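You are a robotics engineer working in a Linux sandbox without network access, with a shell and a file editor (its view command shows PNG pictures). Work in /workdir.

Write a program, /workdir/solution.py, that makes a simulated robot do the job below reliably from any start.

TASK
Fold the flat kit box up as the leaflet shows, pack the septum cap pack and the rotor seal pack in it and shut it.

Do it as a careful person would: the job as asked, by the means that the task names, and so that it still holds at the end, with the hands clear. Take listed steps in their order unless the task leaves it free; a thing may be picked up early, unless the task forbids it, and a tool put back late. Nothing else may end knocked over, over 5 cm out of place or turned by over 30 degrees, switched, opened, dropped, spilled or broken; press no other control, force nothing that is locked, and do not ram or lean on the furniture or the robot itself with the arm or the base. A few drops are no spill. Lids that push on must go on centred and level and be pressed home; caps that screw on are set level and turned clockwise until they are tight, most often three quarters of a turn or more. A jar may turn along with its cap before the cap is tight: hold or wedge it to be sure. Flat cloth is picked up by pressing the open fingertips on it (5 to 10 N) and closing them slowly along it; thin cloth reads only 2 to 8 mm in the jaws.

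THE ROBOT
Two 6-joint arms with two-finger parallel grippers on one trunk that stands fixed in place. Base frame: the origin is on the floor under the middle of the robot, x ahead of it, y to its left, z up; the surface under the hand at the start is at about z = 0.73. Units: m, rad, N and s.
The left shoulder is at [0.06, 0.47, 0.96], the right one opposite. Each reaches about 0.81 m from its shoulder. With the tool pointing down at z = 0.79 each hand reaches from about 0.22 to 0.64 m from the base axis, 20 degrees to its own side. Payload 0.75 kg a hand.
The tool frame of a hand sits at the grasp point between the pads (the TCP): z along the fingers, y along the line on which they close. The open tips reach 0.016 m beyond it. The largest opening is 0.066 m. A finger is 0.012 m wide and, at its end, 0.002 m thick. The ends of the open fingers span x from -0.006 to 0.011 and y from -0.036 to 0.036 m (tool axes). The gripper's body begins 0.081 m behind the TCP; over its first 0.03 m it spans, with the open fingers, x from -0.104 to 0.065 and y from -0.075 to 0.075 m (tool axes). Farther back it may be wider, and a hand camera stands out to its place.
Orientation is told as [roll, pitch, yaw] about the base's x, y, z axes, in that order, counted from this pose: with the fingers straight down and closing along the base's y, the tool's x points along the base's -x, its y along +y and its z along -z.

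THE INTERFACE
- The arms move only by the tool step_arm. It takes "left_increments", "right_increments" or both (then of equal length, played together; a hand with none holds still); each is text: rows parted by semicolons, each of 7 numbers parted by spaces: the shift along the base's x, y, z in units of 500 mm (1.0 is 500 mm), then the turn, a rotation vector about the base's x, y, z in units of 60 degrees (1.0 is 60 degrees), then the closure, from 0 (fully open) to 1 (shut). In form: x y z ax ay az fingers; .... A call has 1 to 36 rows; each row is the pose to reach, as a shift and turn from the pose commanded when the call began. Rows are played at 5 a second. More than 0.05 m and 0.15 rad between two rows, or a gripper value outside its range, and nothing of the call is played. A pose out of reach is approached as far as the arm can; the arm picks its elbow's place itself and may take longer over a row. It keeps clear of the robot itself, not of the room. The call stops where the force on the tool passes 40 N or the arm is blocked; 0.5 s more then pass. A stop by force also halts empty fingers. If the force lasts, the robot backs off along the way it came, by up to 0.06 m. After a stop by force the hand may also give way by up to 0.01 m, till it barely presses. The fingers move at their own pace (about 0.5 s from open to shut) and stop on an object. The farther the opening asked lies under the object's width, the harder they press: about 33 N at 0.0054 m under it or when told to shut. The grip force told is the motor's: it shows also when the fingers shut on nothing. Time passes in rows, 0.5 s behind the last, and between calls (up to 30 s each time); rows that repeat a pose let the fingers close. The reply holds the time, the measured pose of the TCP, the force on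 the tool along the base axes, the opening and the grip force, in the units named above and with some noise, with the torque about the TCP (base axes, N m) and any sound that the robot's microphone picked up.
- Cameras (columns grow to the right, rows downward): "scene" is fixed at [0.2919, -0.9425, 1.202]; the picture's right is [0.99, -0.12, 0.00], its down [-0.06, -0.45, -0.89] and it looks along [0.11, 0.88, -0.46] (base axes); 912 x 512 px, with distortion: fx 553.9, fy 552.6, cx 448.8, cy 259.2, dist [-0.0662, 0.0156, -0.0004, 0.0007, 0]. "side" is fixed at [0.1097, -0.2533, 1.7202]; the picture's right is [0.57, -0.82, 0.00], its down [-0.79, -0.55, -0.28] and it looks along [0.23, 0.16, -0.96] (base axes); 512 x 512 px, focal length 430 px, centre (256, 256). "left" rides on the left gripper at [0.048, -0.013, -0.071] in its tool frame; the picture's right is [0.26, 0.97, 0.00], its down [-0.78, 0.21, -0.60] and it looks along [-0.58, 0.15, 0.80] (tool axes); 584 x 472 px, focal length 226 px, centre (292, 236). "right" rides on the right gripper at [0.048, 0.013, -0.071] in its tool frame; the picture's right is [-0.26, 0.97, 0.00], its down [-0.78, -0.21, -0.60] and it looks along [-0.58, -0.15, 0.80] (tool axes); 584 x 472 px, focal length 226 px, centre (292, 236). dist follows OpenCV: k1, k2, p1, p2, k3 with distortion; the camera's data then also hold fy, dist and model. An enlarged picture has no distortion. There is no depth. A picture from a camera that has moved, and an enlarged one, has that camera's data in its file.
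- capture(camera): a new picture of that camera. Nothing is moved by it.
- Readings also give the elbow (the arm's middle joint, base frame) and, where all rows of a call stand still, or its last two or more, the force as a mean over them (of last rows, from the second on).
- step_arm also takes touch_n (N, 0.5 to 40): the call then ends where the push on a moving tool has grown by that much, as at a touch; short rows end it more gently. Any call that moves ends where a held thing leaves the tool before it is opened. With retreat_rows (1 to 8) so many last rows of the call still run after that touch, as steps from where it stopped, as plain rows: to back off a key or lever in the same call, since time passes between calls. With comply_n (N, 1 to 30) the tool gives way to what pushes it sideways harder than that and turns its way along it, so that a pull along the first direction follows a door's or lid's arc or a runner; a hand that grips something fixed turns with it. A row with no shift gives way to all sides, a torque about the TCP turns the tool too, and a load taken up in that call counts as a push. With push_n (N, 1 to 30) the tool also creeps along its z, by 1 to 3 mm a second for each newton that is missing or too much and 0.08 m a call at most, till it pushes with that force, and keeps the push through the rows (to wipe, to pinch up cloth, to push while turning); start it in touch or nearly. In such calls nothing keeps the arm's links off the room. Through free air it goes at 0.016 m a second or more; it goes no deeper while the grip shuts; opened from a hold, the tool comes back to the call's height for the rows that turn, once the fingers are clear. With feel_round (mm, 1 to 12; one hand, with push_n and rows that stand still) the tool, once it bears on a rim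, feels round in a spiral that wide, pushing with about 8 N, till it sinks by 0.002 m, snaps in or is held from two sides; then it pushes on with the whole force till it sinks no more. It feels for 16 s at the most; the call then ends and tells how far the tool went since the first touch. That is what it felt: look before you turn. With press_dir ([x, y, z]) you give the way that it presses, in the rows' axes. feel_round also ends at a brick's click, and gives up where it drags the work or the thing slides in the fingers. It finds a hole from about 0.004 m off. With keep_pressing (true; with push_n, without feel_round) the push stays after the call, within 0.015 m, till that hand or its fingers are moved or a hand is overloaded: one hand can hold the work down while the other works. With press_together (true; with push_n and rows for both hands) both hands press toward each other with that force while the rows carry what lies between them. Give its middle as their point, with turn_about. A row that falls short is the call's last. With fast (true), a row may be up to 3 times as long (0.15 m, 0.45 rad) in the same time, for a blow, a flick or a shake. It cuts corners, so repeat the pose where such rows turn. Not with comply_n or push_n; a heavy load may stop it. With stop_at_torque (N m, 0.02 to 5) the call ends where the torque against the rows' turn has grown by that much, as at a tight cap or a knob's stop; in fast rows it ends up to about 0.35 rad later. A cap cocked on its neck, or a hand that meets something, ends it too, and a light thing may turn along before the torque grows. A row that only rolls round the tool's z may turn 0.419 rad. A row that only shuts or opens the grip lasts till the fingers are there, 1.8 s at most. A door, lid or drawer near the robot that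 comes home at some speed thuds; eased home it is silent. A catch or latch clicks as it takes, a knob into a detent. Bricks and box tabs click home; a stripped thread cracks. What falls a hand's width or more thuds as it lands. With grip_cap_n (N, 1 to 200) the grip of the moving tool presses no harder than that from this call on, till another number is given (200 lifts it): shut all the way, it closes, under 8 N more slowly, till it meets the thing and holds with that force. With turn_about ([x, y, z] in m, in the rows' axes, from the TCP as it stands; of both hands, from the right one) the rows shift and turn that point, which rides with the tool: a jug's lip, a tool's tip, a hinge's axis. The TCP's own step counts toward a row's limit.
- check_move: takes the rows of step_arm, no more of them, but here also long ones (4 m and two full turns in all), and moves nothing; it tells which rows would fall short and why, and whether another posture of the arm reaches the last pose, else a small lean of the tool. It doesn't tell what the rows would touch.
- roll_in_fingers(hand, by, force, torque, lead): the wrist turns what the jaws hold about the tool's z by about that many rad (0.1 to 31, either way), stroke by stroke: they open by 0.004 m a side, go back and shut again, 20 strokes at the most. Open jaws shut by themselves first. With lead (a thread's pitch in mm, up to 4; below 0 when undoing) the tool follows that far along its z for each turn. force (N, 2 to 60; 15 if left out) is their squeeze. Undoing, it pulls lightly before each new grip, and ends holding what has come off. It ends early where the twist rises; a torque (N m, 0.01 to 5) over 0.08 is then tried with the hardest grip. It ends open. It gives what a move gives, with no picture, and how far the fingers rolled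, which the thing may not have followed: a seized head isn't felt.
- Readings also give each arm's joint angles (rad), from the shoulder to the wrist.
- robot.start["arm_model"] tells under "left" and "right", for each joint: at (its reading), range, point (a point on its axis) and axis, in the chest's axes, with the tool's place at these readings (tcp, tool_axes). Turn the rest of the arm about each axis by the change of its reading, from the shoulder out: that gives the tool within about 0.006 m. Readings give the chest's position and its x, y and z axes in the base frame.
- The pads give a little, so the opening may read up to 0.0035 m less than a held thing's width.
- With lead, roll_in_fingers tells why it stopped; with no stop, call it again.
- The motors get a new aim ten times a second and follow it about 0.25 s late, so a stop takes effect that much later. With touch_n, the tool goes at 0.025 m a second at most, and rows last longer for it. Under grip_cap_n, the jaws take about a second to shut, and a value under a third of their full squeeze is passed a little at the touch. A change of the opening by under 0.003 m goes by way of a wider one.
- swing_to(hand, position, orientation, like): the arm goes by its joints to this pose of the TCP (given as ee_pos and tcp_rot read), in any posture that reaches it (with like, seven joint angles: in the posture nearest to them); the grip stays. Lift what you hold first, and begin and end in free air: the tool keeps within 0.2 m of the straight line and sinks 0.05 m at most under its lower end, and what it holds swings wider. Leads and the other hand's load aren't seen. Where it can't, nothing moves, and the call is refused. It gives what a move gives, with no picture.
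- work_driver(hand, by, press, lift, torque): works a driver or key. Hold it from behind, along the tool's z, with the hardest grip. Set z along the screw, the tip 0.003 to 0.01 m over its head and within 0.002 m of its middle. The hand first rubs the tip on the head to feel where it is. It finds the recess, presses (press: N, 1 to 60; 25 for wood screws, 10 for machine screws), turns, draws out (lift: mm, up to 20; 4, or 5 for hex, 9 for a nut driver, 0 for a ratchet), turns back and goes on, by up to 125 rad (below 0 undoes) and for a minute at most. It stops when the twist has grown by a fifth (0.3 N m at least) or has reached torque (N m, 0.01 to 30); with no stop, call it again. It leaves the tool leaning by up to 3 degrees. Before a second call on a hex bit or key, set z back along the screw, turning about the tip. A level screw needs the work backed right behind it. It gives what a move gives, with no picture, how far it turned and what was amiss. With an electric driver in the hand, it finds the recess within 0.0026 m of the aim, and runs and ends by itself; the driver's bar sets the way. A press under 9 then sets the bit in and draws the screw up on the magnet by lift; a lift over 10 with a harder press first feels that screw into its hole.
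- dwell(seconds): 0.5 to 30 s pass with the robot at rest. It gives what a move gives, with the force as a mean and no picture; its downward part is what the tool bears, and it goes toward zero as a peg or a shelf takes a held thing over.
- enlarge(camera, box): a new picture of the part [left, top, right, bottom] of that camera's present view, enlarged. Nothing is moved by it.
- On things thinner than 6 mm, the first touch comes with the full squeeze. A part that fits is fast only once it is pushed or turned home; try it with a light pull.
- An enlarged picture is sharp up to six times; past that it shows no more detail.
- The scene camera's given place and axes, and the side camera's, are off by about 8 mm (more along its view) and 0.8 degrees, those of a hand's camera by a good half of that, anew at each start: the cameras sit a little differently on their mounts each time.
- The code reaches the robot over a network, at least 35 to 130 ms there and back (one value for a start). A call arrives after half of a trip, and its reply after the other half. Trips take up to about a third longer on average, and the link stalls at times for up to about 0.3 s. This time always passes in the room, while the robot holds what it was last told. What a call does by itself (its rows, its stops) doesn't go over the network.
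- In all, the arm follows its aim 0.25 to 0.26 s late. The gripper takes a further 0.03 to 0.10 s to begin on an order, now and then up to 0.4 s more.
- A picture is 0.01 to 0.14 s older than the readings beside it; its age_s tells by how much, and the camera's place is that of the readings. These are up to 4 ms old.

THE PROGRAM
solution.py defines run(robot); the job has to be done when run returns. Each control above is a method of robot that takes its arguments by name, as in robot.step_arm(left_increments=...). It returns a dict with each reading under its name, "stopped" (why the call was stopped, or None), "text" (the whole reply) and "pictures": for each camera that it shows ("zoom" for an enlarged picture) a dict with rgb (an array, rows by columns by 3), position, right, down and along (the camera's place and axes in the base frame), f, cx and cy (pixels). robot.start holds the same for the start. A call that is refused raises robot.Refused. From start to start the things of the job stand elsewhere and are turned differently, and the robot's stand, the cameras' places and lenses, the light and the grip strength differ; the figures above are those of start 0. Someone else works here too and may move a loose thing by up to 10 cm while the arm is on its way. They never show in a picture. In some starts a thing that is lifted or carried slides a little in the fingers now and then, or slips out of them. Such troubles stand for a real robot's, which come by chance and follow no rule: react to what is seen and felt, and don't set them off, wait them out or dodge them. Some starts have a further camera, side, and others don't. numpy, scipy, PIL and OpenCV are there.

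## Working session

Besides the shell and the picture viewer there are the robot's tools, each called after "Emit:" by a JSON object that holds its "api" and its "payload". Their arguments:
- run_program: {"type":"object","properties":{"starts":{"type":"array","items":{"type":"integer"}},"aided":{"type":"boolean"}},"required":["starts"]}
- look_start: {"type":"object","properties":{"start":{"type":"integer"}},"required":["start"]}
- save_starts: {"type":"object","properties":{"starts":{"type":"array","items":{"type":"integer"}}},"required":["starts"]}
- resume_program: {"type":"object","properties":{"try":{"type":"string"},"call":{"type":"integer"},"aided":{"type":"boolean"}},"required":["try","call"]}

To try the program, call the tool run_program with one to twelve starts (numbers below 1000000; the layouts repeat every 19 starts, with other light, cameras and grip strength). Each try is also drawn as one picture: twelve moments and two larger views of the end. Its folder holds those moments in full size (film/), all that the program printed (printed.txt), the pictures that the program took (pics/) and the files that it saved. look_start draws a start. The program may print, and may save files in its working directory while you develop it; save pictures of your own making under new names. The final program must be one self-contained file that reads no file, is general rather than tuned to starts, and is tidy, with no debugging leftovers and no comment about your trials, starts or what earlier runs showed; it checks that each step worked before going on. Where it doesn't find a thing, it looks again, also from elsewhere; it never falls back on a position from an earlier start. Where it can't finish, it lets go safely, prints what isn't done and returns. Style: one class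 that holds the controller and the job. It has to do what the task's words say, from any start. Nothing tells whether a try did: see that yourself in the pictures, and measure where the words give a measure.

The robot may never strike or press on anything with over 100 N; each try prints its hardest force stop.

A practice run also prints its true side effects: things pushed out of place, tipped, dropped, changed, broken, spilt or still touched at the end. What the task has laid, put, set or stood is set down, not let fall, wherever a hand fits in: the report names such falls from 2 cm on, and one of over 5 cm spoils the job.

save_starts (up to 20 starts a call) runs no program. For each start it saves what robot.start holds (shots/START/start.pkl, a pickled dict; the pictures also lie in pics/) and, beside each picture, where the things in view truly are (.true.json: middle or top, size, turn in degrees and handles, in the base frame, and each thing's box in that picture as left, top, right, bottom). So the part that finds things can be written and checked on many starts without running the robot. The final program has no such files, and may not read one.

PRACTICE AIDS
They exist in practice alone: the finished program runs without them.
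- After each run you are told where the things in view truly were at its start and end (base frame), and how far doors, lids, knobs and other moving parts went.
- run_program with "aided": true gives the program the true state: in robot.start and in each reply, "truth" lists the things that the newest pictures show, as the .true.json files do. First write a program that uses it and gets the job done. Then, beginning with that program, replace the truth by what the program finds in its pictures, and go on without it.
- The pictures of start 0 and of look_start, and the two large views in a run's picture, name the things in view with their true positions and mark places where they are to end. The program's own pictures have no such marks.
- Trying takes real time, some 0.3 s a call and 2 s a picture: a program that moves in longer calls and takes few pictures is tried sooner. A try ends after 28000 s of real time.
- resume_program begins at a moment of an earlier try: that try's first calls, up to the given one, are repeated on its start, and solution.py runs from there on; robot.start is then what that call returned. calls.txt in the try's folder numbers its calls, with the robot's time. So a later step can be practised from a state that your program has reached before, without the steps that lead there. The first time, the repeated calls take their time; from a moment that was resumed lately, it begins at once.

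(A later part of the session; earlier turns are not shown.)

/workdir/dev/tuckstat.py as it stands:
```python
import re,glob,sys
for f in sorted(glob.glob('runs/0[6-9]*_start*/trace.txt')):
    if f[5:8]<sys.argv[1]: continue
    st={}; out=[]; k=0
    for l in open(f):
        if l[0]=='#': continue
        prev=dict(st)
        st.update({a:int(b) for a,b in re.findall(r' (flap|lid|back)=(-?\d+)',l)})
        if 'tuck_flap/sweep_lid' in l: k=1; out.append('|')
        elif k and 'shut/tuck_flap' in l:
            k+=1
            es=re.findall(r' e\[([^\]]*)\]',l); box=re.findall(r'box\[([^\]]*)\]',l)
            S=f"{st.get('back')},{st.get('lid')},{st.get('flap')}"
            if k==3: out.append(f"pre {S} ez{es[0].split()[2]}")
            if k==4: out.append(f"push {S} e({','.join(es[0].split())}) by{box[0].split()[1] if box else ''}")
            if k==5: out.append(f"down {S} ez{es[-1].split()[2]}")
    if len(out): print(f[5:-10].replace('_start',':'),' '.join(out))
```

Emit:
{"api": "run_program", "payload": {"starts": [142,143,144,145,146,148,149,151], "aided": true}}

```text
start 142: the program ran to its end; ended at 1348 s after 707 calls; force stops 1, the hardest at 40 N; side effects: rotor seal pack was let fall 4 cm into its place; picture: runs/069_start142/film.png
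truly, at the start (base frame, m): flat kit box middle [0.457, -0.093, 0.731], turned 169.0 degrees; septum cap pack middle [0.358, 0.098, 0.742], turned -7.0 degrees; flat kit box inside top [0.457, -0.094, 0.733], turned 169.0 degrees; rotor seal pack middle [0.581, 0.123, 0.741], turned 123.0 degrees; flat kit box right back ear middle [0.335, -0.165, 0.731], turned to 0.0 degrees (shut 90.0, open 0.0); flat kit box back wall middle [0.438, -0.187, 0.731], turned to -0.0 degrees (shut 90.0, open 0.0); flat kit box right lid wing middle [0.327, -0.259, 0.731], turned to 0.0 degrees (shut 90.0, open 0.0); flat kit box lid middle [0.421, -0.275, 0.731], turned to -0.0 degrees (shut 90.0, open 0.0); flat kit box right side middle [0.354, -0.072, 0.731], turned to -0.0 degrees (shut 90.0, open 0.0); flat kit box lid flap middle [0.404, -0.36, 0.731], turned to 0.0 degrees (shut 90.0, open 0.0); flat kit box left back ear middle [0.542, -0.207, 0.731], turned to 0.0 degrees (shut 90.0, open 0.0); flat kit box left lid wing middle [0.513, -0.297, 0.731], turned to 0.0 degrees (shut 90.0, open 0.0); flat kit box left side middle [0.561, -0.113, 0.731], turned to -0.0 degrees (shut 90.0, open 0.0); flat kit box right front ear middle [0.373, 0.024, 0.731], turned to -0.0 degrees (shut 90.0, open 0.0); flat kit box front wall middle [0.476, 0.001, 0.731], turned to -0.0 degrees (shut 90.0, open 0.0); flat kit box wall top middle [0.482, 0.028, 0.731], turned to -0.0 degrees (shut 90.0, open 0.0)
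truly, at the end (base frame, m): flat kit box middle [0.379, 0.048, 0.731], turned -177.0 degrees; septum cap pack middle [0.41, 0.046, 0.745], turned 92.0 degrees; flat kit box inside top [0.379, 0.046, 0.733], turned -177.0 degrees; rotor seal pack middle [0.321, 0.045, 0.744], turned 93.0 degrees; flat kit box lid flap middle [0.387, -0.112, 0.893], turned to 65.5 degrees (shut 90.0, open 0.0); flat kit box lid middle [0.386, -0.093, 0.819], turned to 26.5 degrees (shut 90.0, open 0.0); flat kit box right lid wing middle [0.308, -0.083, 0.83], turned to 90.0 degrees (shut 90.0, open 0.0); flat kit box wall top middle [0.375, 0.116, 0.78], turned to 87.3 degrees (shut 90.0, open 0.0); flat kit box front wall middle [0.375, 0.12, 0.756], turned to 89.4 degrees (shut 90.0, open 0.0); flat kit box right front ear middle [0.323, 0.114, 0.756], turned to 89.6 degrees (shut 90.0, open 0.0); flat kit box inner wall middle [0.375, 0.113, 0.756], turned to 91.8 degrees (shut 90.0, open 0.0); flat kit box left lid wing middle [0.46, -0.075, 0.83], turned to 95.0 degrees (shut 90.0, open 0.0); flat kit box left front ear middle [0.427, 0.119, 0.756], turned to 89.6 degrees (shut 90.0, open 0.0); flat kit box right side middle [0.297, 0.044, 0.756], turned to 89.0 degrees (shut 90.0, open 0.0); flat kit box back wall middle [0.383, -0.043, 0.746], turned to 35.8 degrees (shut 90.0, open 0.0); flat kit box right back ear middle [0.327, -0.022, 0.756], turned to 92.5 degrees (shut 90.0, open 0.0)
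truly, parts that move: flat kit box right back ear turns from 90 (shut) to 0 (open) degrees: 0 at the start, -78.8 to 166.3 on the way, 92.5 at the end; flat kit box back wall turns from 90 (shut) to 0 (open) degrees: -0 at the start, -0.9 to 89.3 on the way, 35.8 at the end; flat kit box right lid wing turns from 90 (shut) to 0 (open) degrees: 0 at the start, 0 to 172 on the way, 90 at the end; flat kit box lid turns from 90 (shut) to 0 (open) degrees: -0 at the start, -0.3 to 59.8 on the way, 26.5 at the end; flat kit box right side turns from 90 (shut) to 0 (open) degrees: -0 at the start, -0 to 161.2 on the way, 89 at the end; flat kit box lid flap turns from 90 (shut) to 0 (open) degrees: 0 at the start, 0 to 125.2 on the way, 65.5 at the end; flat kit box left back ear turns from 90 (shut) to 0 (open) degrees: 0 at the start, -78.9 to 171.7 on the way, 91.3 at the end; flat kit box left lid wing turns from 90 (shut) to 0 (open) degrees: 0 at the start, 0 to 172 on the way, 95 at the end
Interrupted: stopped in row 12 (right hand): the force on the tool passed its limit at 40 N (the readings are from after the stop); the commanded pose is now the measured one
Not done: pack the rotor seal pack; shut the lid

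start 143: the program ran to its end; ended at 1164 s after 541 calls; force stops 0; side effects: none; picture: runs/069_start143/film.png
truly, at the start (base frame, m): flat kit box middle [0.459, -0.098, 0.731], turned -159.0 degrees; septum cap pack middle [0.424, 0.173, 0.742], turned -160.0 degrees; flat kit box inside top [0.46, -0.1, 0.733], turned -159.0 degrees; rotor seal pack middle [0.634, 0.172, 0.741], turned -68.0 degrees; flat kit box inner wall middle [0.405, 0.042, 0.731], turned to 0.0 degrees (shut 90.0, open 0.0); flat kit box wall top middle [0.415, 0.016, 0.731], turned to -0.0 degrees (shut 90.0, open 0.0); flat kit box front wall middle [0.425, -0.009, 0.731], turned to -0.0 degrees (shut 90.0, open 0.0); flat kit box right side middle [0.361, -0.136, 0.731], turned to -0.0 degrees (shut 90.0, open 0.0); flat kit box left front ear middle [0.523, 0.03, 0.731], turned to -0.0 degrees (shut 90.0, open 0.0); flat kit box right front ear middle [0.326, -0.045, 0.731], turned to -0.0 degrees (shut 90.0, open 0.0); flat kit box right back ear middle [0.395, -0.225, 0.731], turned to 0.0 degrees (shut 90.0, open 0.0); flat kit box back wall middle [0.494, -0.188, 0.731], turned to -0.0 degrees (shut 90.0, open 0.0); flat kit box right lid wing middle [0.439, -0.309, 0.731], turned to 0.0 degrees (shut 90.0, open 0.0); flat kit box left side middle [0.558, -0.06, 0.731], turned to -0.0 degrees (shut 90.0, open 0.0); flat kit box lid middle [0.526, -0.272, 0.731], turned to -0.0 degrees (shut 90.0, open 0.0); flat kit box left back ear middle [0.592, -0.149, 0.731], turned to 0.0 degrees (shut 90.0, open 0.0)
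truly, at the end (base frame, m): flat kit box middle [0.387, 0.037, 0.731], turned 177.0 degrees; septum cap pack middle [0.42, 0.02, 0.745], turned 84.0 degrees; flat kit box inside top [0.387, 0.035, 0.733], turned 177.0 degrees; rotor seal pack middle [0.355, 0.039, 0.744], turned -94.0 degrees; flat kit box wall top middle [0.391, 0.105, 0.78], turned to 88.6 degrees (shut 90.0, open 0.0); flat kit box right front ear middle [0.339, 0.108, 0.756], turned to 89.6 degrees (shut 90.0, open 0.0); flat kit box front wall middle [0.391, 0.108, 0.756], turned to 89.4 degrees (shut 90.0, open 0.0); flat kit box inner wall middle [0.391, 0.101, 0.756], turned to 90.6 degrees (shut 90.0, open 0.0); flat kit box lid flap middle [0.391, 0.097, 0.756], turned to 85.6 degrees (shut 90.0, open 0.0); flat kit box left front ear middle [0.444, 0.102, 0.756], turned to 89.6 degrees (shut 90.0, open 0.0); flat kit box lid middle [0.387, 0.03, 0.778], turned to 94.1 degrees (shut 90.0, open 0.0); flat kit box right side middle [0.306, 0.042, 0.756], turned to 89.7 degrees (shut 90.0, open 0.0); flat kit box right lid wing middle [0.31, 0.037, 0.759], turned to 89.6 degrees (shut 90.0, open 0.0); flat kit box back wall middle [0.383, -0.036, 0.756], turned to 87.5 degrees (shut 90.0, open 0.0); flat kit box right back ear middle [0.329, -0.028, 0.756], turned to 89.4 degrees (shut 90.0, open 0.0); flat kit box left back ear middle [0.438, -0.035, 0.756], turned to 89.8 degrees (shut 90.0, open 0.0)
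truly, parts that move: flat kit box inner wall turns from 90 (shut) to 0 (open) degrees: 0 at the start, 0 to 123.3 on the way, 90.6 at the end; flat kit box wall top turns from 90 (shut) to 0 (open) degrees: -0 at the start, -0.1 to 90.6 on the way, 88.6 at the end; flat kit box front wall turns from 90 (shut) to 0 (open) degrees: -0 at the start, -0.2 to 90.7 on the way, 89.4 at the end; flat kit box right side turns from 90 (shut) to 0 (open) degrees: -0 at the start, -0 to 161.3 on the way, 89.7 at the end; flat kit box left front ear turns from 90 (shut) to 0 (open) degrees: -0 at the start, -78.9 to 170.9 on the way, 89.6 at the end; flat kit box right front ear turns from 90 (shut) to 0 (open) degrees: -0 at the start, -78.9 to 171 on the way, 89.6 at the end; flat kit box right back ear turns from 90 (shut) to 0 (open) degrees: 0 at the start, -78.8 to 170.7 on the way, 89.4 at the end; flat kit box back wall turns from 90 (shut) to 0 (open) degrees: -0 at the start, -0.9 to 90.6 on the way, 87.5 at the end
The box is folded, packed and shut.

start 144: the program ran to its end; ended at 1306 s after 683 calls; force stops 1, the hardest at 42 N; side effects: septum cap pack was let fall 3 cm into its place; picture: runs/069_start144/film.png
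truly, at the start (base frame, m): flat kit box middle [0.357, 0.07, 0.731], turned 164.0 degrees; septum cap pack middle [0.233, 0.299, 0.742], turned -103.0 degrees; flat kit box inside top [0.356, 0.068, 0.733], turned 164.0 degrees; rotor seal pack middle [0.373, 0.338, 0.741], turned 168.0 degrees; flat kit box back wall middle [0.33, -0.022, 0.731], turned to -0.0 degrees (shut 90.0, open 0.0); flat kit box left back ear middle [0.432, -0.051, 0.731], turned to 0.0 degrees (shut 90.0, open 0.0); flat kit box lid middle [0.306, -0.109, 0.731], turned to -0.0 degrees (shut 90.0, open 0.0); flat kit box left side middle [0.458, 0.041, 0.731], turned to -0.0 degrees (shut 90.0, open 0.0); flat kit box left lid wing middle [0.396, -0.138, 0.731], turned to 0.0 degrees (shut 90.0, open 0.0); flat kit box right back ear middle [0.229, 0.008, 0.731], turned to 0.0 degrees (shut 90.0, open 0.0); flat kit box right side middle [0.255, 0.099, 0.731], turned to -0.0 degrees (shut 90.0, open 0.0); flat kit box right lid wing middle [0.213, -0.086, 0.731], turned to 0.0 degrees (shut 90.0, open 0.0); flat kit box front wall middle [0.383, 0.162, 0.731], turned to -0.0 degrees (shut 90.0, open 0.0); flat kit box lid flap middle [0.282, -0.192, 0.731], turned to 0.0 degrees (shut 90.0, open 0.0); flat kit box left front ear middle [0.485, 0.135, 0.731], turned to -0.0 degrees (shut 90.0, open 0.0); flat kit box wall top middle [0.391, 0.188, 0.731], turned to -0.0 degrees (shut 90.0, open 0.0)
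truly, at the end (base frame, m): flat kit box middle [0.373, -0.017, 0.731], turned -174.0 degrees; septum cap pack middle [0.343, 0.009, 0.757], turned 167.0 degrees; flat kit box inside top [0.373, -0.018, 0.733], turned -174.0 degrees; rotor seal pack middle [0.373, 0.338, 0.741], turned 168.0 degrees; flat kit box lid flap middle [0.39, -0.187, 0.888], turned to 65.6 degrees (shut 90.0, open 0.0); flat kit box right lid wing middle [0.31, -0.157, 0.827], turned to 89.6 degrees (shut 90.0, open 0.0); flat kit box lid middle [0.388, -0.163, 0.815], turned to 22.6 degrees (shut 90.0, open 0.0); flat kit box left lid wing middle [0.462, -0.141, 0.827], turned to 94.6 degrees (shut 90.0, open 0.0); flat kit box right back ear middle [0.325, -0.092, 0.756], turned to 86.5 degrees (shut 90.0, open 0.0); flat kit box back wall middle [0.382, -0.108, 0.745], turned to 34.9 degrees (shut 90.0, open 0.0); flat kit box wall top middle [0.366, 0.052, 0.78], turned to 89.0 degrees (shut 90.0, open 0.0); flat kit box left back ear middle [0.434, -0.079, 0.756], turned to 90.3 degrees (shut 90.0, open 0.0); flat kit box front wall middle [0.365, 0.055, 0.756], turned to 89.4 degrees (shut 90.0, open 0.0); flat kit box inner wall middle [0.366, 0.048, 0.756], turned to 90.1 degrees (shut 90.0, open 0.0); flat kit box right front ear middle [0.313, 0.046, 0.756], turned to 89.6 degrees (shut 90.0, open 0.0); flat kit box left front ear middle [0.418, 0.057, 0.756], turned to 89.6 degrees (shut 90.0, open 0.0)
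truly, parts that move: flat kit box back wall turns from 90 (shut) to 0 (open) degrees: -0 at the start, -0.9 to 90.5 on the way, 34.9 at the end; flat kit box left back ear turns from 90 (shut) to 0 (open) degrees: 0 at the start, -78.8 to 170.2 on the way, 90.3 at the end; flat kit box lid turns from 90 (shut) to 0 (open) degrees: -0 at the start, -0.3 to 53.6 on the way, 22.6 at the end; flat kit box left side turns from 90 (shut) to 0 (open) degrees: -0 at the start, -0 to 161.3 on the way, 89.4 at the end; flat kit box left lid wing turns from 90 (shut) to 0 (open) degrees: 0 at the start, 0 to 172 on the way, 94.6 at the end; flat kit box right back ear turns from 90 (shut) to 0 (open) degrees: 0 at the start, -78.7 to 170.2 on the way, 86.5 at the end; flat kit box right side turns from 90 (shut) to 0 (open) degrees: -0 at the start, -0 to 161.1 on the way, 89.2 at the end; flat kit box right lid wing turns from 90 (shut) to 0 (open) degrees: 0 at the start, 0 to 172 on the way, 89.6 at the end
Interrupted: stopped in row 2 (right hand): the force on the tool passed its limit at 42 N (the readings are from after the stop); the commanded pose is now the measured one
Not done: pack the septum cap pack; pack the rotor seal pack; shut the lid

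start 145: the program ran to its end; ended at 1376 s after 698 calls; force stops 1, the hardest at 40 N; side effects: rotor seal pack was let fall 3 cm into its place; picture: runs/069_start145/film.png
truly, at the start (base frame, m): flat kit box middle [0.377, -0.137, 0.731], turned -176.0 degrees; septum cap pack middle [0.311, 0.181, 0.742], turned -87.0 degrees; flat kit box inside top [0.377, -0.139, 0.733], turned -176.0 degrees; rotor seal pack middle [0.507, 0.129, 0.741], turned -42.0 degrees; flat kit box inner wall middle [0.366, 0.013, 0.731], turned to 0.0 degrees (shut 90.0, open 0.0); flat kit box wall top middle [0.368, -0.014, 0.731], turned to -0.0 degrees (shut 90.0, open 0.0); flat kit box back wall middle [0.384, -0.232, 0.731], turned to -0.0 degrees (shut 90.0, open 0.0); flat kit box front wall middle [0.37, -0.041, 0.731], turned to -0.0 degrees (shut 90.0, open 0.0); flat kit box left front ear middle [0.475, -0.032, 0.731], turned to -0.0 degrees (shut 90.0, open 0.0); flat kit box right back ear middle [0.279, -0.24, 0.731], turned to 0.0 degrees (shut 90.0, open 0.0); flat kit box right side middle [0.272, -0.145, 0.731], turned to -0.0 degrees (shut 90.0, open 0.0); flat kit box lid middle [0.391, -0.323, 0.731], turned to -0.0 degrees (shut 90.0, open 0.0); flat kit box left back ear middle [0.489, -0.224, 0.731], turned to 0.0 degrees (shut 90.0, open 0.0); flat kit box right front ear middle [0.265, -0.047, 0.731], turned to -0.0 degrees (shut 90.0, open 0.0); flat kit box right lid wing middle [0.296, -0.333, 0.731], turned to 0.0 degrees (shut 90.0, open 0.0); flat kit box left side middle [0.482, -0.129, 0.731], turned to -0.0 degrees (shut 90.0, open 0.0)
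truly, at the end (base frame, m): flat kit box middle [0.353, 0.042, 0.731], turned -176.0 degrees; septum cap pack middle [0.381, 0.047, 0.745], turned -81.0 degrees; flat kit box inside top [0.353, 0.041, 0.733], turned -176.0 degrees; rotor seal pack middle [0.294, 0.048, 0.744], turned -86.0 degrees; flat kit box lid flap middle [0.365, -0.116, 0.893], turned to 67.8 degrees (shut 90.0, open 0.0); flat kit box lid middle [0.364, -0.099, 0.819], turned to 26.9 degrees (shut 90.0, open 0.0); flat kit box right lid wing middle [0.286, -0.09, 0.83], turned to 90.6 degrees (shut 90.0, open 0.0); flat kit box wall top middle [0.348, 0.111, 0.78], turned to 87.9 degrees (shut 90.0, open 0.0); flat kit box left lid wing middle [0.438, -0.078, 0.83], turned to 95.6 degrees (shut 90.0, open 0.0); flat kit box front wall middle [0.348, 0.114, 0.756], turned to 89.4 degrees (shut 90.0, open 0.0); flat kit box inner wall middle [0.348, 0.107, 0.756], turned to 91.3 degrees (shut 90.0, open 0.0); flat kit box left front ear middle [0.4, 0.114, 0.756], turned to 89.6 degrees (shut 90.0, open 0.0); flat kit box right front ear middle [0.296, 0.106, 0.755], turned to 89.6 degrees (shut 90.0, open 0.0); flat kit box back wall middle [0.36, -0.049, 0.746], turned to 35.7 degrees (shut 90.0, open 0.0); flat kit box left side middle [0.435, 0.048, 0.756], turned to 89.5 degrees (shut 90.0, open 0.0); flat kit box right side middle [0.272, 0.036, 0.756], turned to 90.6 degrees (shut 90.0, open 0.0)
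truly, parts that move: flat kit box inner wall turns from 90 (shut) to 0 (open) degrees: 0 at the start, 0 to 131.7 on the way, 91.3 at the end; flat kit box wall top turns from 90 (shut) to 0 (open) degrees: -0 at the start, -1.5 to 90.3 on the way, 87.9 at the end; flat kit box back wall turns from 90 (shut) to 0 (open) degrees: -0 at the start, -0.8 to 87 on the way, 35.7 at the end; flat kit box front wall turns from 90 (shut) to 0 (open) degrees: -0 at the start, -0.2 to 90.7 on the way, 89.4 at the end; flat kit box left front ear turns from 90 (shut) to 0 (open) degrees: -0 at the start, -78.9 to 167.3 on the way, 89.6 at the end; flat kit box right back ear turns from 90 (shut) to 0 (open) degrees: 0 at the start, -76.8 to 166.5 on the way, 88.7 at the end; flat kit box right side turns from 90 (shut) to 0 (open) degrees: -0 at the start, -0 to 160.6 on the way, 90.6 at the end; flat kit box lid turns from 90 (shut) to 0 (open) degrees: -0 at the start, -0.3 to 60.7 on the way, 26.9 at the end
Interrupted: stopped in row 11 (left hand): the force on the tool passed its limit at 40 N (the readings are from after the stop); the commanded pose is now the measured one
Not done: pack the rotor seal pack; shut the lid

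start 146: the program ran to its end; ended at 1180 s after 548 calls; force stops 0; side effects: none; picture: runs/069_start146/film.png
truly, at the start (base frame, m): flat kit box middle [0.404, -0.046, 0.731], turned 150.0 degrees; septum cap pack middle [0.307, 0.26, 0.742], turned 5.0 degrees; flat kit box inside top [0.403, -0.047, 0.733], turned 150.0 degrees; rotor seal pack middle [0.509, 0.183, 0.741], turned 24.0 degrees; flat kit box inner wall middle [0.478, 0.084, 0.731], turned to 0.0 degrees (shut 90.0, open 0.0); flat kit box right front ear middle [0.361, 0.091, 0.731], turned to -0.0 degrees (shut 90.0, open 0.0); flat kit box wall top middle [0.465, 0.061, 0.731], turned to -0.0 degrees (shut 90.0, open 0.0); flat kit box front wall middle [0.451, 0.037, 0.731], turned to -0.0 degrees (shut 90.0, open 0.0)
truly, at the end (base frame, m): flat kit box middle [0.387, 0.046, 0.731], turned 180.0 degrees; septum cap pack middle [0.419, 0.05, 0.745], turned -91.0 degrees; flat kit box inside top [0.387, 0.044, 0.733], turned 180.0 degrees; rotor seal pack middle [0.353, 0.049, 0.744], turned -91.0 degrees; flat kit box wall top middle [0.387, 0.115, 0.78], turned to 88.6 degrees (shut 90.0, open 0.0); flat kit box right front ear middle [0.335, 0.115, 0.756], turned to 89.6 degrees (shut 90.0, open 0.0); flat kit box front wall middle [0.387, 0.118, 0.756], turned to 89.4 degrees (shut 90.0, open 0.0); flat kit box inner wall middle [0.387, 0.111, 0.756], turned to 90.6 degrees (shut 90.0, open 0.0); flat kit box lid flap middle [0.387, 0.106, 0.756], turned to 85.6 degrees (shut 90.0, open 0.0); flat kit box left front ear middle [0.44, 0.114, 0.756], turned to 89.6 degrees (shut 90.0, open 0.0); flat kit box lid middle [0.387, 0.039, 0.777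], turned to 94.1 degrees (shut 90.0, open 0.0); flat kit box right side middle [0.305, 0.046, 0.756], turned to 89.7 degrees (shut 90.0, open 0.0); flat kit box right lid wing middle [0.31, 0.042, 0.759], turned to 90.6 degrees (shut 90.0, open 0.0); flat kit box right back ear middle [0.332, -0.022, 0.756], turned to 90.8 degrees (shut 90.0, open 0.0); flat kit box back wall middle [0.387, -0.027, 0.756], turned to 87.6 degrees (shut 90.0, open 0.0); flat kit box left lid wing middle [0.462, 0.041, 0.759], turned to 95.5 degrees (shut 90.0, open 0.0)
truly, parts that move: flat kit box inner wall turns from 90 (shut) to 0 (open) degrees: 0 at the start, 0 to 127.1 on the way, 90.6 at the end; flat kit box right front ear turns from 90 (shut) to 0 (open) degrees: -0 at the start, -77.5 to 170.7 on the way, 89.6 at the end; flat kit box wall top turns from 90 (shut) to 0 (open) degrees: -0 at the start, -0.2 to 90.7 on the way, 88.6 at the end; flat kit box front wall turns from 90 (shut) to 0 (open) degrees: -0 at the start, -0.3 to 90.8 on the way, 89.4 at the end; flat kit box right side turns from 90 (shut) to 0 (open) degrees: -0 at the start, -0 to 160.8 on the way, 89.7 at the end; flat kit box left front ear turns from 90 (shut) to 0 (open) degrees: -0 at the start, -78.9 to 171.8 on the way, 89.6 at the end; flat kit box right back ear turns from 90 (shut) to 0 (open) degrees: 0 at the start, -77.5 to 170 on the way, 90.8 at the end; flat kit box lid flap turns from 90 (shut) to 0 (open) degrees: 0 at the start, 0 to 126.7 on the way, 85.6 at the end
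The box is folded, packed and shut.

start 148: the program ran to its end; ended at 1154 s after 549 calls; force stops 1, the hardest at 40 N; side effects: none; picture: runs/069_start148/film.png
truly, at the start (base frame, m): flat kit box middle [0.457, -0.07, 0.731], turned -169.0 degrees; septum cap pack middle [0.431, 0.152, 0.742], turned 116.0 degrees; flat kit box inside top [0.457, -0.072, 0.733], turned -169.0 degrees; rotor seal pack middle [0.559, 0.223, 0.741], turned -54.0 degrees; flat kit box right side middle [0.353, -0.09, 0.731], turned to -0.0 degrees (shut 90.0, open 0.0); flat kit box inner wall middle [0.428, 0.077, 0.731], turned to -0.0 degrees (shut 90.0, open 0.0); flat kit box right front ear middle [0.334, 0.006, 0.731], turned to -0.0 degrees (shut 90.0, open 0.0); flat kit box right back ear middle [0.371, -0.184, 0.731], turned to 0.0 degrees (shut 90.0, open 0.0); flat kit box wall top middle [0.433, 0.051, 0.731], turned to -0.0 degrees (shut 90.0, open 0.0); flat kit box front wall middle [0.438, 0.024, 0.731], turned to -0.0 degrees (shut 90.0, open 0.0); flat kit box back wall middle [0.475, -0.164, 0.731], turned to 0.0 degrees (shut 90.0, open 0.0); flat kit box right lid wing middle [0.399, -0.274, 0.731], turned to 0.0 degrees (shut 90.0, open 0.0); flat kit box left front ear middle [0.542, 0.046, 0.732], turned to -0.0 degrees (shut 90.0, open 0.0); flat kit box lid middle [0.492, -0.253, 0.731], turned to 0.0 degrees (shut 90.0, open 0.0); flat kit box left side middle [0.56, -0.05, 0.731], turned to -0.0 degrees (shut 90.0, open 0.0)
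truly, at the end (base frame, m): flat kit box middle [0.393, 0.047, 0.731], turned 179.0 degrees; septum cap pack middle [0.427, 0.045, 0.745], turned 87.0 degrees; flat kit box inside top [0.393, 0.045, 0.733], turned 179.0 degrees; rotor seal pack middle [0.364, 0.048, 0.744], turned -92.0 degrees; flat kit box wall top middle [0.394, 0.116, 0.78], turned to 88.9 degrees (shut 90.0, open 0.0); flat kit box right front ear middle [0.342, 0.117, 0.756], turned to 89.6 degrees (shut 90.0, open 0.0); flat kit box front wall middle [0.394, 0.119, 0.756], turned to 89.4 degrees (shut 90.0, open 0.0); flat kit box inner wall middle [0.394, 0.112, 0.756], turned to 90.3 degrees (shut 90.0, open 0.0); flat kit box lid flap middle [0.394, 0.107, 0.756], turned to 85.6 degrees (shut 90.0, open 0.0); flat kit box left front ear middle [0.446, 0.115, 0.755], turned to 89.6 degrees (shut 90.0, open 0.0); flat kit box lid middle [0.393, 0.04, 0.777], turned to 94.1 degrees (shut 90.0, open 0.0); flat kit box right side middle [0.311, 0.049, 0.756], turned to 89.8 degrees (shut 90.0, open 0.0); flat kit box right lid wing middle [0.316, 0.044, 0.759], turned to 89.7 degrees (shut 90.0, open 0.0); flat kit box right back ear middle [0.337, -0.02, 0.756], turned to 90.6 degrees (shut 90.0, open 0.0); flat kit box back wall middle [0.392, -0.025, 0.756], turned to 87.6 degrees (shut 90.0, open 0.0); flat kit box left lid wing middle [0.468, 0.041, 0.759], turned to 94.7 degrees (shut 90.0, open 0.0)
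truly, parts that move: flat kit box right side turns from 90 (shut) to 0 (open) degrees: -0 at the start, -0 to 160.6 on the way, 89.8 at the end; flat kit box inner wall turns from 90 (shut) to 0 (open) degrees: -0 at the start, -0 to 119.1 on the way, 90.3 at the end; flat kit box right front ear turns from 90 (shut) to 0 (open) degrees: -0 at the start, -77.3 to 165 on the way, 89.6 at the end; flat kit box right back ear turns from 90 (shut) to 0 (open) degrees: 0 at the start, -77.3 to 166.5 on the way, 90.6 at the end; flat kit box wall top turns from 90 (shut) to 0 (open) degrees: -0 at the start, -0.2 to 90.2 on the way, 88.9 at the end; flat kit box front wall turns from 90 (shut) to 0 (open) degrees: -0 at the start, -0.3 to 90.9 on the way, 89.4 at the end; flat kit box back wall turns from 90 (shut) to 0 (open) degrees: 0 at the start, -0.8 to 90.6 on the way, 87.6 at the end; flat kit box right lid wing turns from 90 (shut) to 0 (open) degrees: 0 at the start, 0 to 172 on the way, 89.7 at the end
Interrupted: stopped in row 13 (right hand): the force on the tool passed its limit at 40 N (the readings are from after the stop); the commanded pose is now the measured one
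The box is folded, packed and shut.

start 149: the program ran to its end; ended at 1239 s after 588 calls; force stops 0; side effects: kit seals was dropped, not set down; rotor seal pack was let fall 5 cm into its place; picture: runs/069_start149/film.png
truly, at the start (base frame, m): flat kit box middle [0.486, -0.168, 0.731], turned -177.0 degrees; septum cap pack middle [0.399, 0.053, 0.742], turned -108.0 degrees; flat kit box inside top [0.486, -0.169, 0.733], turned -177.0 degrees; rotor seal pack middle [0.312, 0.101, 0.741], turned -106.0 degrees; flat kit box right side middle [0.38, -0.173, 0.731], turned to -0.0 degrees (shut 90.0, open 0.0); flat kit box right back ear middle [0.386, -0.268, 0.731], turned to 0.0 degrees (shut 90.0, open 0.0); flat kit box right front ear middle [0.375, -0.076, 0.731], turned to -0.0 degrees (shut 90.0, open 0.0); flat kit box back wall middle [0.491, -0.263, 0.731], turned to -0.0 degrees (shut 90.0, open 0.0); flat kit box right lid wing middle [0.401, -0.362, 0.731], turned to 0.0 degrees (shut 90.0, open 0.0); flat kit box front wall middle [0.481, -0.072, 0.731], turned to -0.0 degrees (shut 90.0, open 0.0); flat kit box lid middle [0.496, -0.354, 0.731], turned to 0.0 degrees (shut 90.0, open 0.0); flat kit box wall top middle [0.479, -0.045, 0.731], turned to -0.0 degrees (shut 90.0, open 0.0); flat kit box inner wall middle [0.478, -0.018, 0.731], turned to 0.0 degrees (shut 90.0, open 0.0); flat kit box left side middle [0.591, -0.162, 0.731], turned to -0.0 degrees (shut 90.0, open 0.0); flat kit box left back ear middle [0.596, -0.257, 0.731], turned to 0.0 degrees (shut 90.0, open 0.0); flat kit box left front ear middle [0.586, -0.065, 0.731], turned to -0.0 degrees (shut 90.0, open 0.0)
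truly, at the end (base frame, m): flat kit box middle [0.395, 0.052, 0.731], turned 179.0 degrees; septum cap pack middle [0.424, 0.052, 0.745], turned -90.0 degrees; flat kit box inside top [0.395, 0.05, 0.733], turned 179.0 degrees; rotor seal pack middle [0.375, 0.054, 0.744], turned 94.0 degrees; flat kit box wall top middle [0.397, 0.121, 0.78], turned to 89.1 degrees (shut 90.0, open 0.0); flat kit box right front ear middle [0.344, 0.121, 0.756], turned to 89.6 degrees (shut 90.0, open 0.0); flat kit box front wall middle [0.397, 0.124, 0.756], turned to 89.4 degrees (shut 90.0, open 0.0); flat kit box inner wall middle [0.396, 0.117, 0.756], turned to 90.0 degrees (shut 90.0, open 0.0); flat kit box lid flap middle [0.396, 0.112, 0.754], turned to 85.4 degrees (shut 90.0, open 0.0); flat kit box left front ear middle [0.449, 0.12, 0.756], turned to 89.6 degrees (shut 90.0, open 0.0); flat kit box lid middle [0.395, 0.045, 0.777], turned to 94.4 degrees (shut 90.0, open 0.0); flat kit box right side middle [0.314, 0.053, 0.756], turned to 89.6 degrees (shut 90.0, open 0.0); flat kit box right lid wing middle [0.319, 0.049, 0.759], turned to 90.5 degrees (shut 90.0, open 0.0); flat kit box left lid wing middle [0.471, 0.046, 0.759], turned to 95.1 degrees (shut 90.0, open 0.0); flat kit box back wall middle [0.394, -0.02, 0.756], turned to 88.0 degrees (shut 90.0, open 0.0); flat kit box left side middle [0.477, 0.051, 0.756], turned to 89.6 degrees (shut 90.0, open 0.0)
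truly, parts that move: flat kit box right side turns from 90 (shut) to 0 (open) degrees: -0 at the start, -0 to 161.1 on the way, 89.6 at the end; flat kit box right back ear turns from 90 (shut) to 0 (open) degrees: 0 at the start, -78.8 to 166.8 on the way, 89.4 at the end; flat kit box right front ear turns from 90 (shut) to 0 (open) degrees: -0 at the start, -78.8 to 171.5 on the way, 89.6 at the end; flat kit box back wall turns from 90 (shut) to 0 (open) degrees: -0 at the start, -1.6 to 90.5 on the way, 88 at the end; flat kit box right lid wing turns from 90 (shut) to 0 (open) degrees: 0 at the start, 0 to 172 on the way, 90.5 at the end; flat kit box front wall turns from 90 (shut) to 0 (open) degrees: -0 at the start, -0.3 to 90.6 on the way, 89.4 at the end; flat kit box lid turns from 90 (shut) to 0 (open) degrees: 0 at the start, -0.3 to 94.4 on the way, 94.4 at the end; flat kit box wall top turns from 90 (shut) to 0 (open) degrees: -0 at the start, -0.1 to 90.4 on the way, 89.1 at the end
The box is folded, packed and shut.

start 151: the program ran to its end; ended at 1326 s after 682 calls; force stops 1, the hardest at 43 N; side effects: kit caps was dropped, not set down; septum cap pack was let fall 6 cm into its place; picture: runs/069_start151/film.png
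truly, at the start (base frame, m): flat kit box middle [0.43, -0.132, 0.731], turned -155.0 degrees; septum cap pack middle [0.432, 0.195, 0.742], turned -142.0 degrees; flat kit box inside top [0.43, -0.133, 0.733], turned -155.0 degrees; rotor seal pack middle [0.567, 0.091, 0.741], turned -169.0 degrees; flat kit box inner wall middle [0.367, 0.004, 0.731], turned to 0.0 degrees (shut 90.0, open 0.0); flat kit box wall top middle [0.378, -0.02, 0.731], turned to -0.0 degrees (shut 90.0, open 0.0); flat kit box right side middle [0.334, -0.176, 0.731], turned to -0.0 degrees (shut 90.0, open 0.0); flat kit box front wall middle [0.389, -0.045, 0.731], turned to -0.0 degrees (shut 90.0, open 0.0); flat kit box right front ear middle [0.293, -0.088, 0.731], turned to -0.0 degrees (shut 90.0, open 0.0); flat kit box left front ear middle [0.485, 0.001, 0.731], turned to -0.0 degrees (shut 90.0, open 0.0); flat kit box right back ear middle [0.374, -0.263, 0.731], turned to 0.0 degrees (shut 90.0, open 0.0); flat kit box back wall middle [0.47, -0.219, 0.731], turned to -0.0 degrees (shut 90.0, open 0.0); flat kit box right lid wing middle [0.423, -0.344, 0.731], turned to 0.0 degrees (shut 90.0, open 0.0); flat kit box left side middle [0.526, -0.087, 0.731], turned to -0.0 degrees (shut 90.0, open 0.0); flat kit box lid middle [0.508, -0.301, 0.731], turned to -0.0 degrees (shut 90.0, open 0.0); flat kit box left back ear middle [0.565, -0.174, 0.731], turned to 0.0 degrees (shut 90.0, open 0.0)
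truly, at the end (base frame, m): flat kit box middle [0.389, 0.052, 0.731], turned 179.0 degrees; septum cap pack middle [0.431, 0.065, 0.745], turned -90.0 degrees; flat kit box inside top [0.389, 0.051, 0.733], turned 179.0 degrees; rotor seal pack middle [0.595, 0.15, 0.741], turned -168.0 degrees; flat kit box lid flap middle [0.386, -0.118, 0.888], turned to 64.4 degrees (shut 90.0, open 0.0); flat kit box lid middle [0.386, -0.094, 0.815], turned to 24.3 degrees (shut 90.0, open 0.0); flat kit box wall top middle [0.39, 0.121, 0.78], turned to 88.3 degrees (shut 90.0, open 0.0); flat kit box right lid wing middle [0.31, -0.079, 0.827], turned to 89.6 degrees (shut 90.0, open 0.0); flat kit box right front ear middle [0.337, 0.121, 0.756], turned to 89.6 degrees (shut 90.0, open 0.0); flat kit box front wall middle [0.39, 0.124, 0.756], turned to 89.4 degrees (shut 90.0, open 0.0); flat kit box inner wall middle [0.39, 0.117, 0.756], turned to 90.9 degrees (shut 90.0, open 0.0); flat kit box left lid wing middle [0.462, -0.081, 0.827], turned to 95.0 degrees (shut 90.0, open 0.0); flat kit box left front ear middle [0.442, 0.12, 0.756], turned to 89.6 degrees (shut 90.0, open 0.0); flat kit box right side middle [0.307, 0.053, 0.756], turned to 89.2 degrees (shut 90.0, open 0.0); flat kit box back wall middle [0.387, -0.039, 0.745], turned to 34.0 degrees (shut 90.0, open 0.0); flat kit box left side middle [0.47, 0.051, 0.756], turned to 89.7 degrees (shut 90.0, open 0.0)
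truly, parts that move: flat kit box inner wall turns from 90 (shut) to 0 (open) degrees: 0 at the start, 0 to 128.8 on the way, 90.9 at the end; flat kit box wall top turns from 90 (shut) to 0 (open) degrees: -0 at the start, -0.2 to 90.2 on the way, 88.3 at the end; flat kit box right side turns from 90 (shut) to 0 (open) degrees: -0 at the start, -0 to 160.8 on the way, 89.2 at the end; flat kit box front wall turns from 90 (shut) to 0 (open) degrees: -0 at the start, -0.3 to 90.7 on the way, 89.4 at the end; flat kit box right front ear turns from 90 (shut) to 0 (open) degrees: -0 at the start, -77.4 to 169.9 on the way, 89.6 at the end; flat kit box left front ear turns from 90 (shut) to 0 (open) degrees: -0 at the start, -78.9 to 170.2 on the way, 89.6 at the end; flat kit box right back ear turns from 90 (shut) to 0 (open) degrees: 0 at the start, -77.4 to 171.9 on the way, 92.5 at the end; flat kit box back wall turns from 90 (shut) to 0 (open) degrees: -0 at the start, -0.8 to 88.3 on the way, 34 at the end
Interrupted: stopped in row 2 (left hand): the force on the tool passed its limit at 43 N (the readings are from after the stop); the commanded pose is now the measured one
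Not done: pack the septum cap pack; pack the rotor seal pack; shut the lid
```

```bash
cd /workdir; for k in 142 144 145 151; do echo "=== $k"; awk '/DROP/{f=1} f' runs/069_start$k/log.txt | sed -E 's/ [0-9.]+s$//; s/  +/ /g; s/ t=[0-9]+ pack the [a-z ]*:/:/; s/ q[0-9]+//; s/ UPSET//; s/ v[0-9]+//; s/tilt /t/' | cut -c1-100 | grep -v "^ THERE" | awk '{printf "%s%s", $0, (/^ PACK|^ TRUE/ ? "" : "\n")}' | head -14; done; python dev/tuckstat.py 069
```

```text
=== 142
 DROP sep 40 [49. 35.]
 PACK sep [440 71 92 40 -35 -3] TRUE [49 26] z 39 t35463: [390. 44. 0.]
 PACK sep [440 71 -89 38 35 4] TRUE [49 26] z 39 t35 PACK sep [424 43 -90] TRUE [31 0] z 15 t0479: [391. 30. -2.]
 PACK sep [425 43 -90] ERR[ 3. -2. 1.] TRUE [30 16] z 15 t0 PACK sep [421 26 -93] TRUE [29 -1] z 15 t0494: [389. 32. -1.]
 PACK rot [580 121 -57] TRUE [188 92] z 11 t0 DROP rot 25 [-8. 2.]
 PACK rot [356 34 -87 22 -2 -85] TRUE [-35 1] z 24 t90519: [389. 32. -1.]
 PACK rot [355 35 -87 25 0 -83] TRUE [-35 0] z 24 t90 PACK rot [378 28 -90 24 -3 -82] TRUE [-13 -5] z 24 t90540: nw=94 [411. 25. -5.]
 PACK rot [378 27 -90 24 0 -81] TRUE [-35 0] z 24 t90 PACK rot [404 23 -91 24 3 -80] ERR[ 6. -0. 1.] TRUE [-12 -2] z 24 t90561: [434. 20. -6.]
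573: [382. 41. -0.]
 PACK rot [349 42 -85 24 4 -82] ERR[3. 0. 1.] TRUE [-36 0] z 24 t90 PACK rot [320 51 -88 30 -2 -52] ERR[ 1. 8. -1.] TRUE [-63 1] z 14 t180597: [376. 47. 3.]
 PACK rot [320 55 91 30 5 52] ERR[ 1. 12. -2.] TRUE [-58 -1] z 14 t180 PACK rot [320 54 -88 32 -2 -53] ERR[ 1. 11. -1.] TRUE [-58 -1] z 14 t180614: [376. 46. 3.]
 PACK rot [319 54 -88 32 -4 -53] ERR[ 0. 11. -1.] TRUE [-58 0] z 14 t180 PACK rot [320 54 -89 30 -4 -52] ERR[ 1. 11. -2.] TRUE [-58 0] z 14 t180631: [376. 46. 3.]
 PACK rot [320 52 -87 30 -2 -52] ERR[ 1. 9. -0.] TRUE [-58 -1] z 14 t180 PACK rot [319 56 -88 32 -4 -52] ERR[ 0. 13. -1.] TRUE [-58 -1] z 14 t180648: [376. 47. 3.]
 PACK rot [320 52 -89 31 -5 -52] ERR[ 2. 9. -2.] TRUE [-58 -1] z 14 t180 PACK rot [320 53 -88 30 -3 -52] ERR[ 1. 10. -1.] TRUE [-58 -1] z 14 t180665: [376. 47. 3.]
=== 144
 DROP sep 70 [-13. 53.]
 PACK sep [368 85 -21 37 20 45] TRUE [-30 37] z 41 t45481: [396. 49. -1.]
 PACK sep [368 86 -21 38 21 45] TRUE [-30 36] z 41 t45 PACK sep [362 82 -23 25 0 83] ERR[-1. -3. -1.] TRUE [-34 36] z 27 t90496: [389. 56. -3.]
 PACK sep [363 85 -22 25 0 86] TRUE [-28 28] z 27 t90 PACK sep [344 48 -22 26 0 85] TRUE [-44 -9] z 27 t90519: [371. 20. -3.]
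 PACK sep [344 46 -22 24 0 82] ERR[ 0. -3. -0.] TRUE [-28 28] z 27 t90 PACK sep [335 21 -19 28 2 86] TRUE [-35 -1] z 27 t90545: [364. -7. 0.]
556: [383. 43. -0.]
 PACK sep [356 69 -20 26 0 89] TRUE [-28 28] z 27 t90 PACK sep [353 38 -19 26 1 84] TRUE [-30 -3] z 27 t90584: nw=93 [382. 12. 1.]
 PACK sep [354 38 -18 25 0 86] TRUE [-29 28] z 27 t90 PACK sep [352 13 -14 27 0 88] TRUE [-29 1] z 27 t90610: [383. -13. 4.]
621: [383. 41. -0.]
 PACK sep [356 70 -20 26 0 88] TRUE [-27 28] z 27 t90 PACK sep [350 32 -17 26 0 81] TRUE [-32 -7] z 27 t90649: [379. 8. 2.]
 PACK sep [350 34 -17 26 -1 84] TRUE [-27 28] z 27 t90 PACK sep [340 2 -13 26 0 84] TRUE [-38 -4] z 27 t90675: [370. -22. 6.]
NOT DONE pack the septum cap pack
=== 145
 DROP sep 85 [96. 52.]
 PACK sep [560 127 -79] TRUE [159 85] z 12 t180469: [398. 45. -2.]
 PACK sep [560 127 -80] TRUE [159 84] z 12 t180 PACK sep [436 46 -89] ERR[ 4. -1. 1.] TRUE [34 3] z 15 t180485: [404. 46. -3.]
 PACK rot [472 183 -34] TRUE [ 61 138] z 11 t0 DROP rot 40 [-7. 29.]
 PACK rot [386 60 -83 26 2 44] TRUE [-20 14] z 25 t40507: [404. 46. -3.]
 PACK rot [386 61 -83 25 2 44] TRUE [-20 14] z 25 t40 PACK rot [383 64 -78 26 3 45] TRUE [-24 19] z 26 t45523: [399. 52. -2.]
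 PACK rot [381 66 -77 29 3 47] TRUE [-19 13] z 26 t45 PACK rot [382 69 -82 26 0 48] TRUE [-19 16] z 26 t49539: [394. 57. -3.]
 PACK rot [381 68 -83 28 0 53] TRUE [-13 12] z 26 t49 PACK rot [386 67 -94 26 -3 -66] ERR[ 8. -1. -1.] TRUE [-16 11] z 24 t90557: [398. 57. -4.]
 PACK rot [387 66 -91 27 4 -64] ERR[ 9. -2. 2.] TRUE [-21 10] z 24 t90 PACK rot [354 66 -91 25 -3 -65] ERR[ 9. -1. -0.] TRUE [-54 6] z 24 t90578: [371. 59. -1.]
 PACK rot [355 66 -90 26 1 -64] ERR[10. -0. 0.] TRUE [-27 7] z 24 t90 PACK rot [319 65 -88 27 -3 -63] ERR[ 9. -2. -0.] TRUE [-62 7] z 24 t90599: [335. 60. 1.]
610: [388. 41. 0.]
 PACK rot [369 49 -88 29 1 -65] ERR[9. 1. 0.] TRUE [-27 6] z 24 t90 PACK rot [333 45 -88 30 -1 -64] ERR[ 9. -0. -0.] TRUE [-65 5] z 24 t90635: [354. 35. 1.]
 PACK rot [331 45 -88 30 -2 -72] ERR[ 7. -1. -1.] TRUE [-30 11] z 24 t90 PACK rot [292 47 -87 33 -1 -56] TRUE [-64 12] z 14 t180655: [350. 39. 4.]
 PACK rot [292 46 -88 33 -2 -55] TRUE [-60 11] z 14 t180 PACK rot [292 48 95 32 -2 55] TRUE [-60 11] z 14 t180672: [349. 40. 4.]
=== 151
 DROP sep 20 [39. 17.]
 PACK sep [431 59 -89 26 18 1] ERR[ 1. -3. 1.] TRUE [36 16] z 15 t0518: [393. 46. -0.]
 PACK sep [430 59 -90 26 18 1] TRUE [37 16] z 15 t0 PACK sep [435 62 -91 24 15 1] TRUE [41 17] z 15 t0538: nbe=92 [391. 50. -2.]
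 PACK sep [435 62 -91 24 14 3] TRUE [43 14] z 15 t0 PACK sep [435 61 -90 24 15 3] TRUE [43 14] z 15 t0555: [391. 51. -2.]
 PACK sep [434 63 -91 26 17 -1] TRUE [42 13] z 15 t0 PACK sep [434 62 -90 25 16 1] TRUE [42 13] z 15 t0572: [391. 51. -2.]
 PACK sep [434 62 -91 26 17 1] TRUE [42 13] z 15 t0 PACK sep [434 64 -90 28 16 0] TRUE [42 14] z 15 t0589: [391. 52. -1.]
 PACK sep [435 63 -90 24 15 2] TRUE [42 13] z 15 t0 PACK sep [435 63 -90 24 15 0] TRUE [42 13] z 15 t0606: lid=22 [391. 52. -1.]
 PACK sep [435 63 -90 25 16 1] TRUE [42 13] z 15 t0 PACK sep [434 64 -89 25 15 -1] TRUE [42 13] z 15 t0623: [391. 52. -1.]
 PACK sep [434 63 -90 25 16 1] TRUE [42 13] z 15 t0 PACK sep [434 64 -90 26 17 0] TRUE [41 14] z 15 t0640: [390. 52. -1.]
 PACK sep [434 64 -90 26 16 0] TRUE [42 14] z 15 t0 PACK sep [434 65 -89 25 16 1] TRUE [42 14] z 15 t0657: [391. 52. -1.]
 PACK sep [434 64 -90 25 15 1] TRUE [42 14] z 15 t0 PACK sep [434 65 -90 26 17 1] TRUE [42 14] z 15 t0674: [391. 53. -1.]
NOT DONE pack the septum cap pack
069:143 | pre 90,64,65 ez0 push 89,66,116 e(0,1,0) by0 down 89,82,93 ez2
069:146 | pre 91,63,68 ez1 push 91,63,121 e(0,-1,-2) by1 down 87,82,93 ez3
069:148 | pre 91,61,66 ez3 push 91,63,109 e(0,2,-3) by-1 down 88,81,94 ez2
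069:149 | pre 90,64,70 ez-2 push 90,66,117 e(1,0,0) by2 down 88,78,100 ez5
```

```bash
cd /workdir; cat dev/p7.py; echo ------; cat dev/p6.py; echo -----; grep -n "def on_level" -A8 src/sight.py; grep -n "def loadview\|def restore\|def revive" -A8 dev/vis.py | head -30
```

```text
from vis import *
for f in files('067_start*'):
    L=getlook(f,False)
    if L['tag']!='locate' or L['n']<400: continue
    vs=[v for v in L['views'] if v['camera']=='left']; v=vs[-1]
    ns=[n for n in L['packs'] if L['packs'][n] is not None and n in L['T']]
    if not ns: continue
    n=min(ns,key=lambda n:np.linalg.norm(project(v,np.r_[L['packs'][n][:2],12])-[290,150])); t=L['T'][n]
    z=t['centre'][2]*1000-730
    if z<17 and L['n']%3: continue
    if (L['id'][:12] in('067_start124','067_start128')) and L['n']>540: continue
    vs=vs[-2:]
    for v in vs: v['rgb']=cv2.imdecode(v['jpg'],1); v.update(read_picture(dict(rgb=v['rgb'],f=v['f'],cx=v['centre'][0],cy=v['centre'][1])))
    q0,p0=find_pack(vs[-1:],n,L['packs'][n]); c=time.process_time(); q,p=find_pack(vs,n,L['packs'][n],True)
    e=gauge(p,*L['G'])-[*np.array(t['centre'][:2])*1000,t['yaw']]; e[2]=wrapped(e[2],180)
    print(L['id'][9:],n[:3],len(vs),f"z{z:.0f} tilt{t['tilt']} flat{q0:.2f} free{q:.2f}",e.round(),p[3:].round(),f'{time.process_time()-c:.1f}s')
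------
from vis import *
import collections
out=[]
for f in files(sys.argv[1] if len(sys.argv)>1 else '06[1-5]_start*'):
    L=getlook(f,False)
    if L['tag']!='locate' or not L['G'] or (len(L['views'])>8 and L['n']>480): continue
    L['views']=L['views'][-1:]; v=L['views'][0]
    if v['camera']!='left': continue
    v['rgb']=cv2.imdecode(v['jpg'],1); v.update(read_picture(dict(rgb=v['rgb'],f=v['f'],cx=v['centre'][0],cy=v['centre'][1])))
    ns=[n for n in L['packs'] if L['packs'][n] is not None and n in L['T']]
    if not ns: continue
    n=min(ns,key=lambda n:np.linalg.norm(project(v,np.r_[L['packs'][n][:2],12])-[290,150])); t=L['T'][n]
    s=0; q,p=find_pack([v],n,L['packs'][n])
    if p is None: print(L['id'],'none'); continue
    e=gauge(p,*L['G'])-[*np.array(t['centre'][:2])*1000,t['yaw']]; e[2]=wrapped(e[2],180)
    out.append([q,*np.abs(e)])
    if q<.62 or np.abs(e).max()>4 or s: print(L['id'],n[:3],round(q,2),e,s)
out=np.array(out); print(len(out),np.round(np.median(out,0),2).tolist(),np.round(out.mean(0),2).tolist())
-----
310:def on_level(view, uv, height):
311-    """The points at this height that the pixels show; far off for those above the horizon."""
312-    rays = np.c_[(uv - view["centre"]) / view["f"], np.ones(len(uv))] @ view["axes"].T
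313-    return view["place"] + rays * (height - view["place"][2]) / np.minimum(rays[:, 2:], -0.01)
314-
315-
316-def find_blank(views):
317-    """Rough pose of the flat blank: where its shape covers most card and least table."""
318-    ground = lattice(np.arange(0, 900, 6.0), np.arange(-750, 750, 6.0), [CARD]).reshape(150, 250, 3)
```

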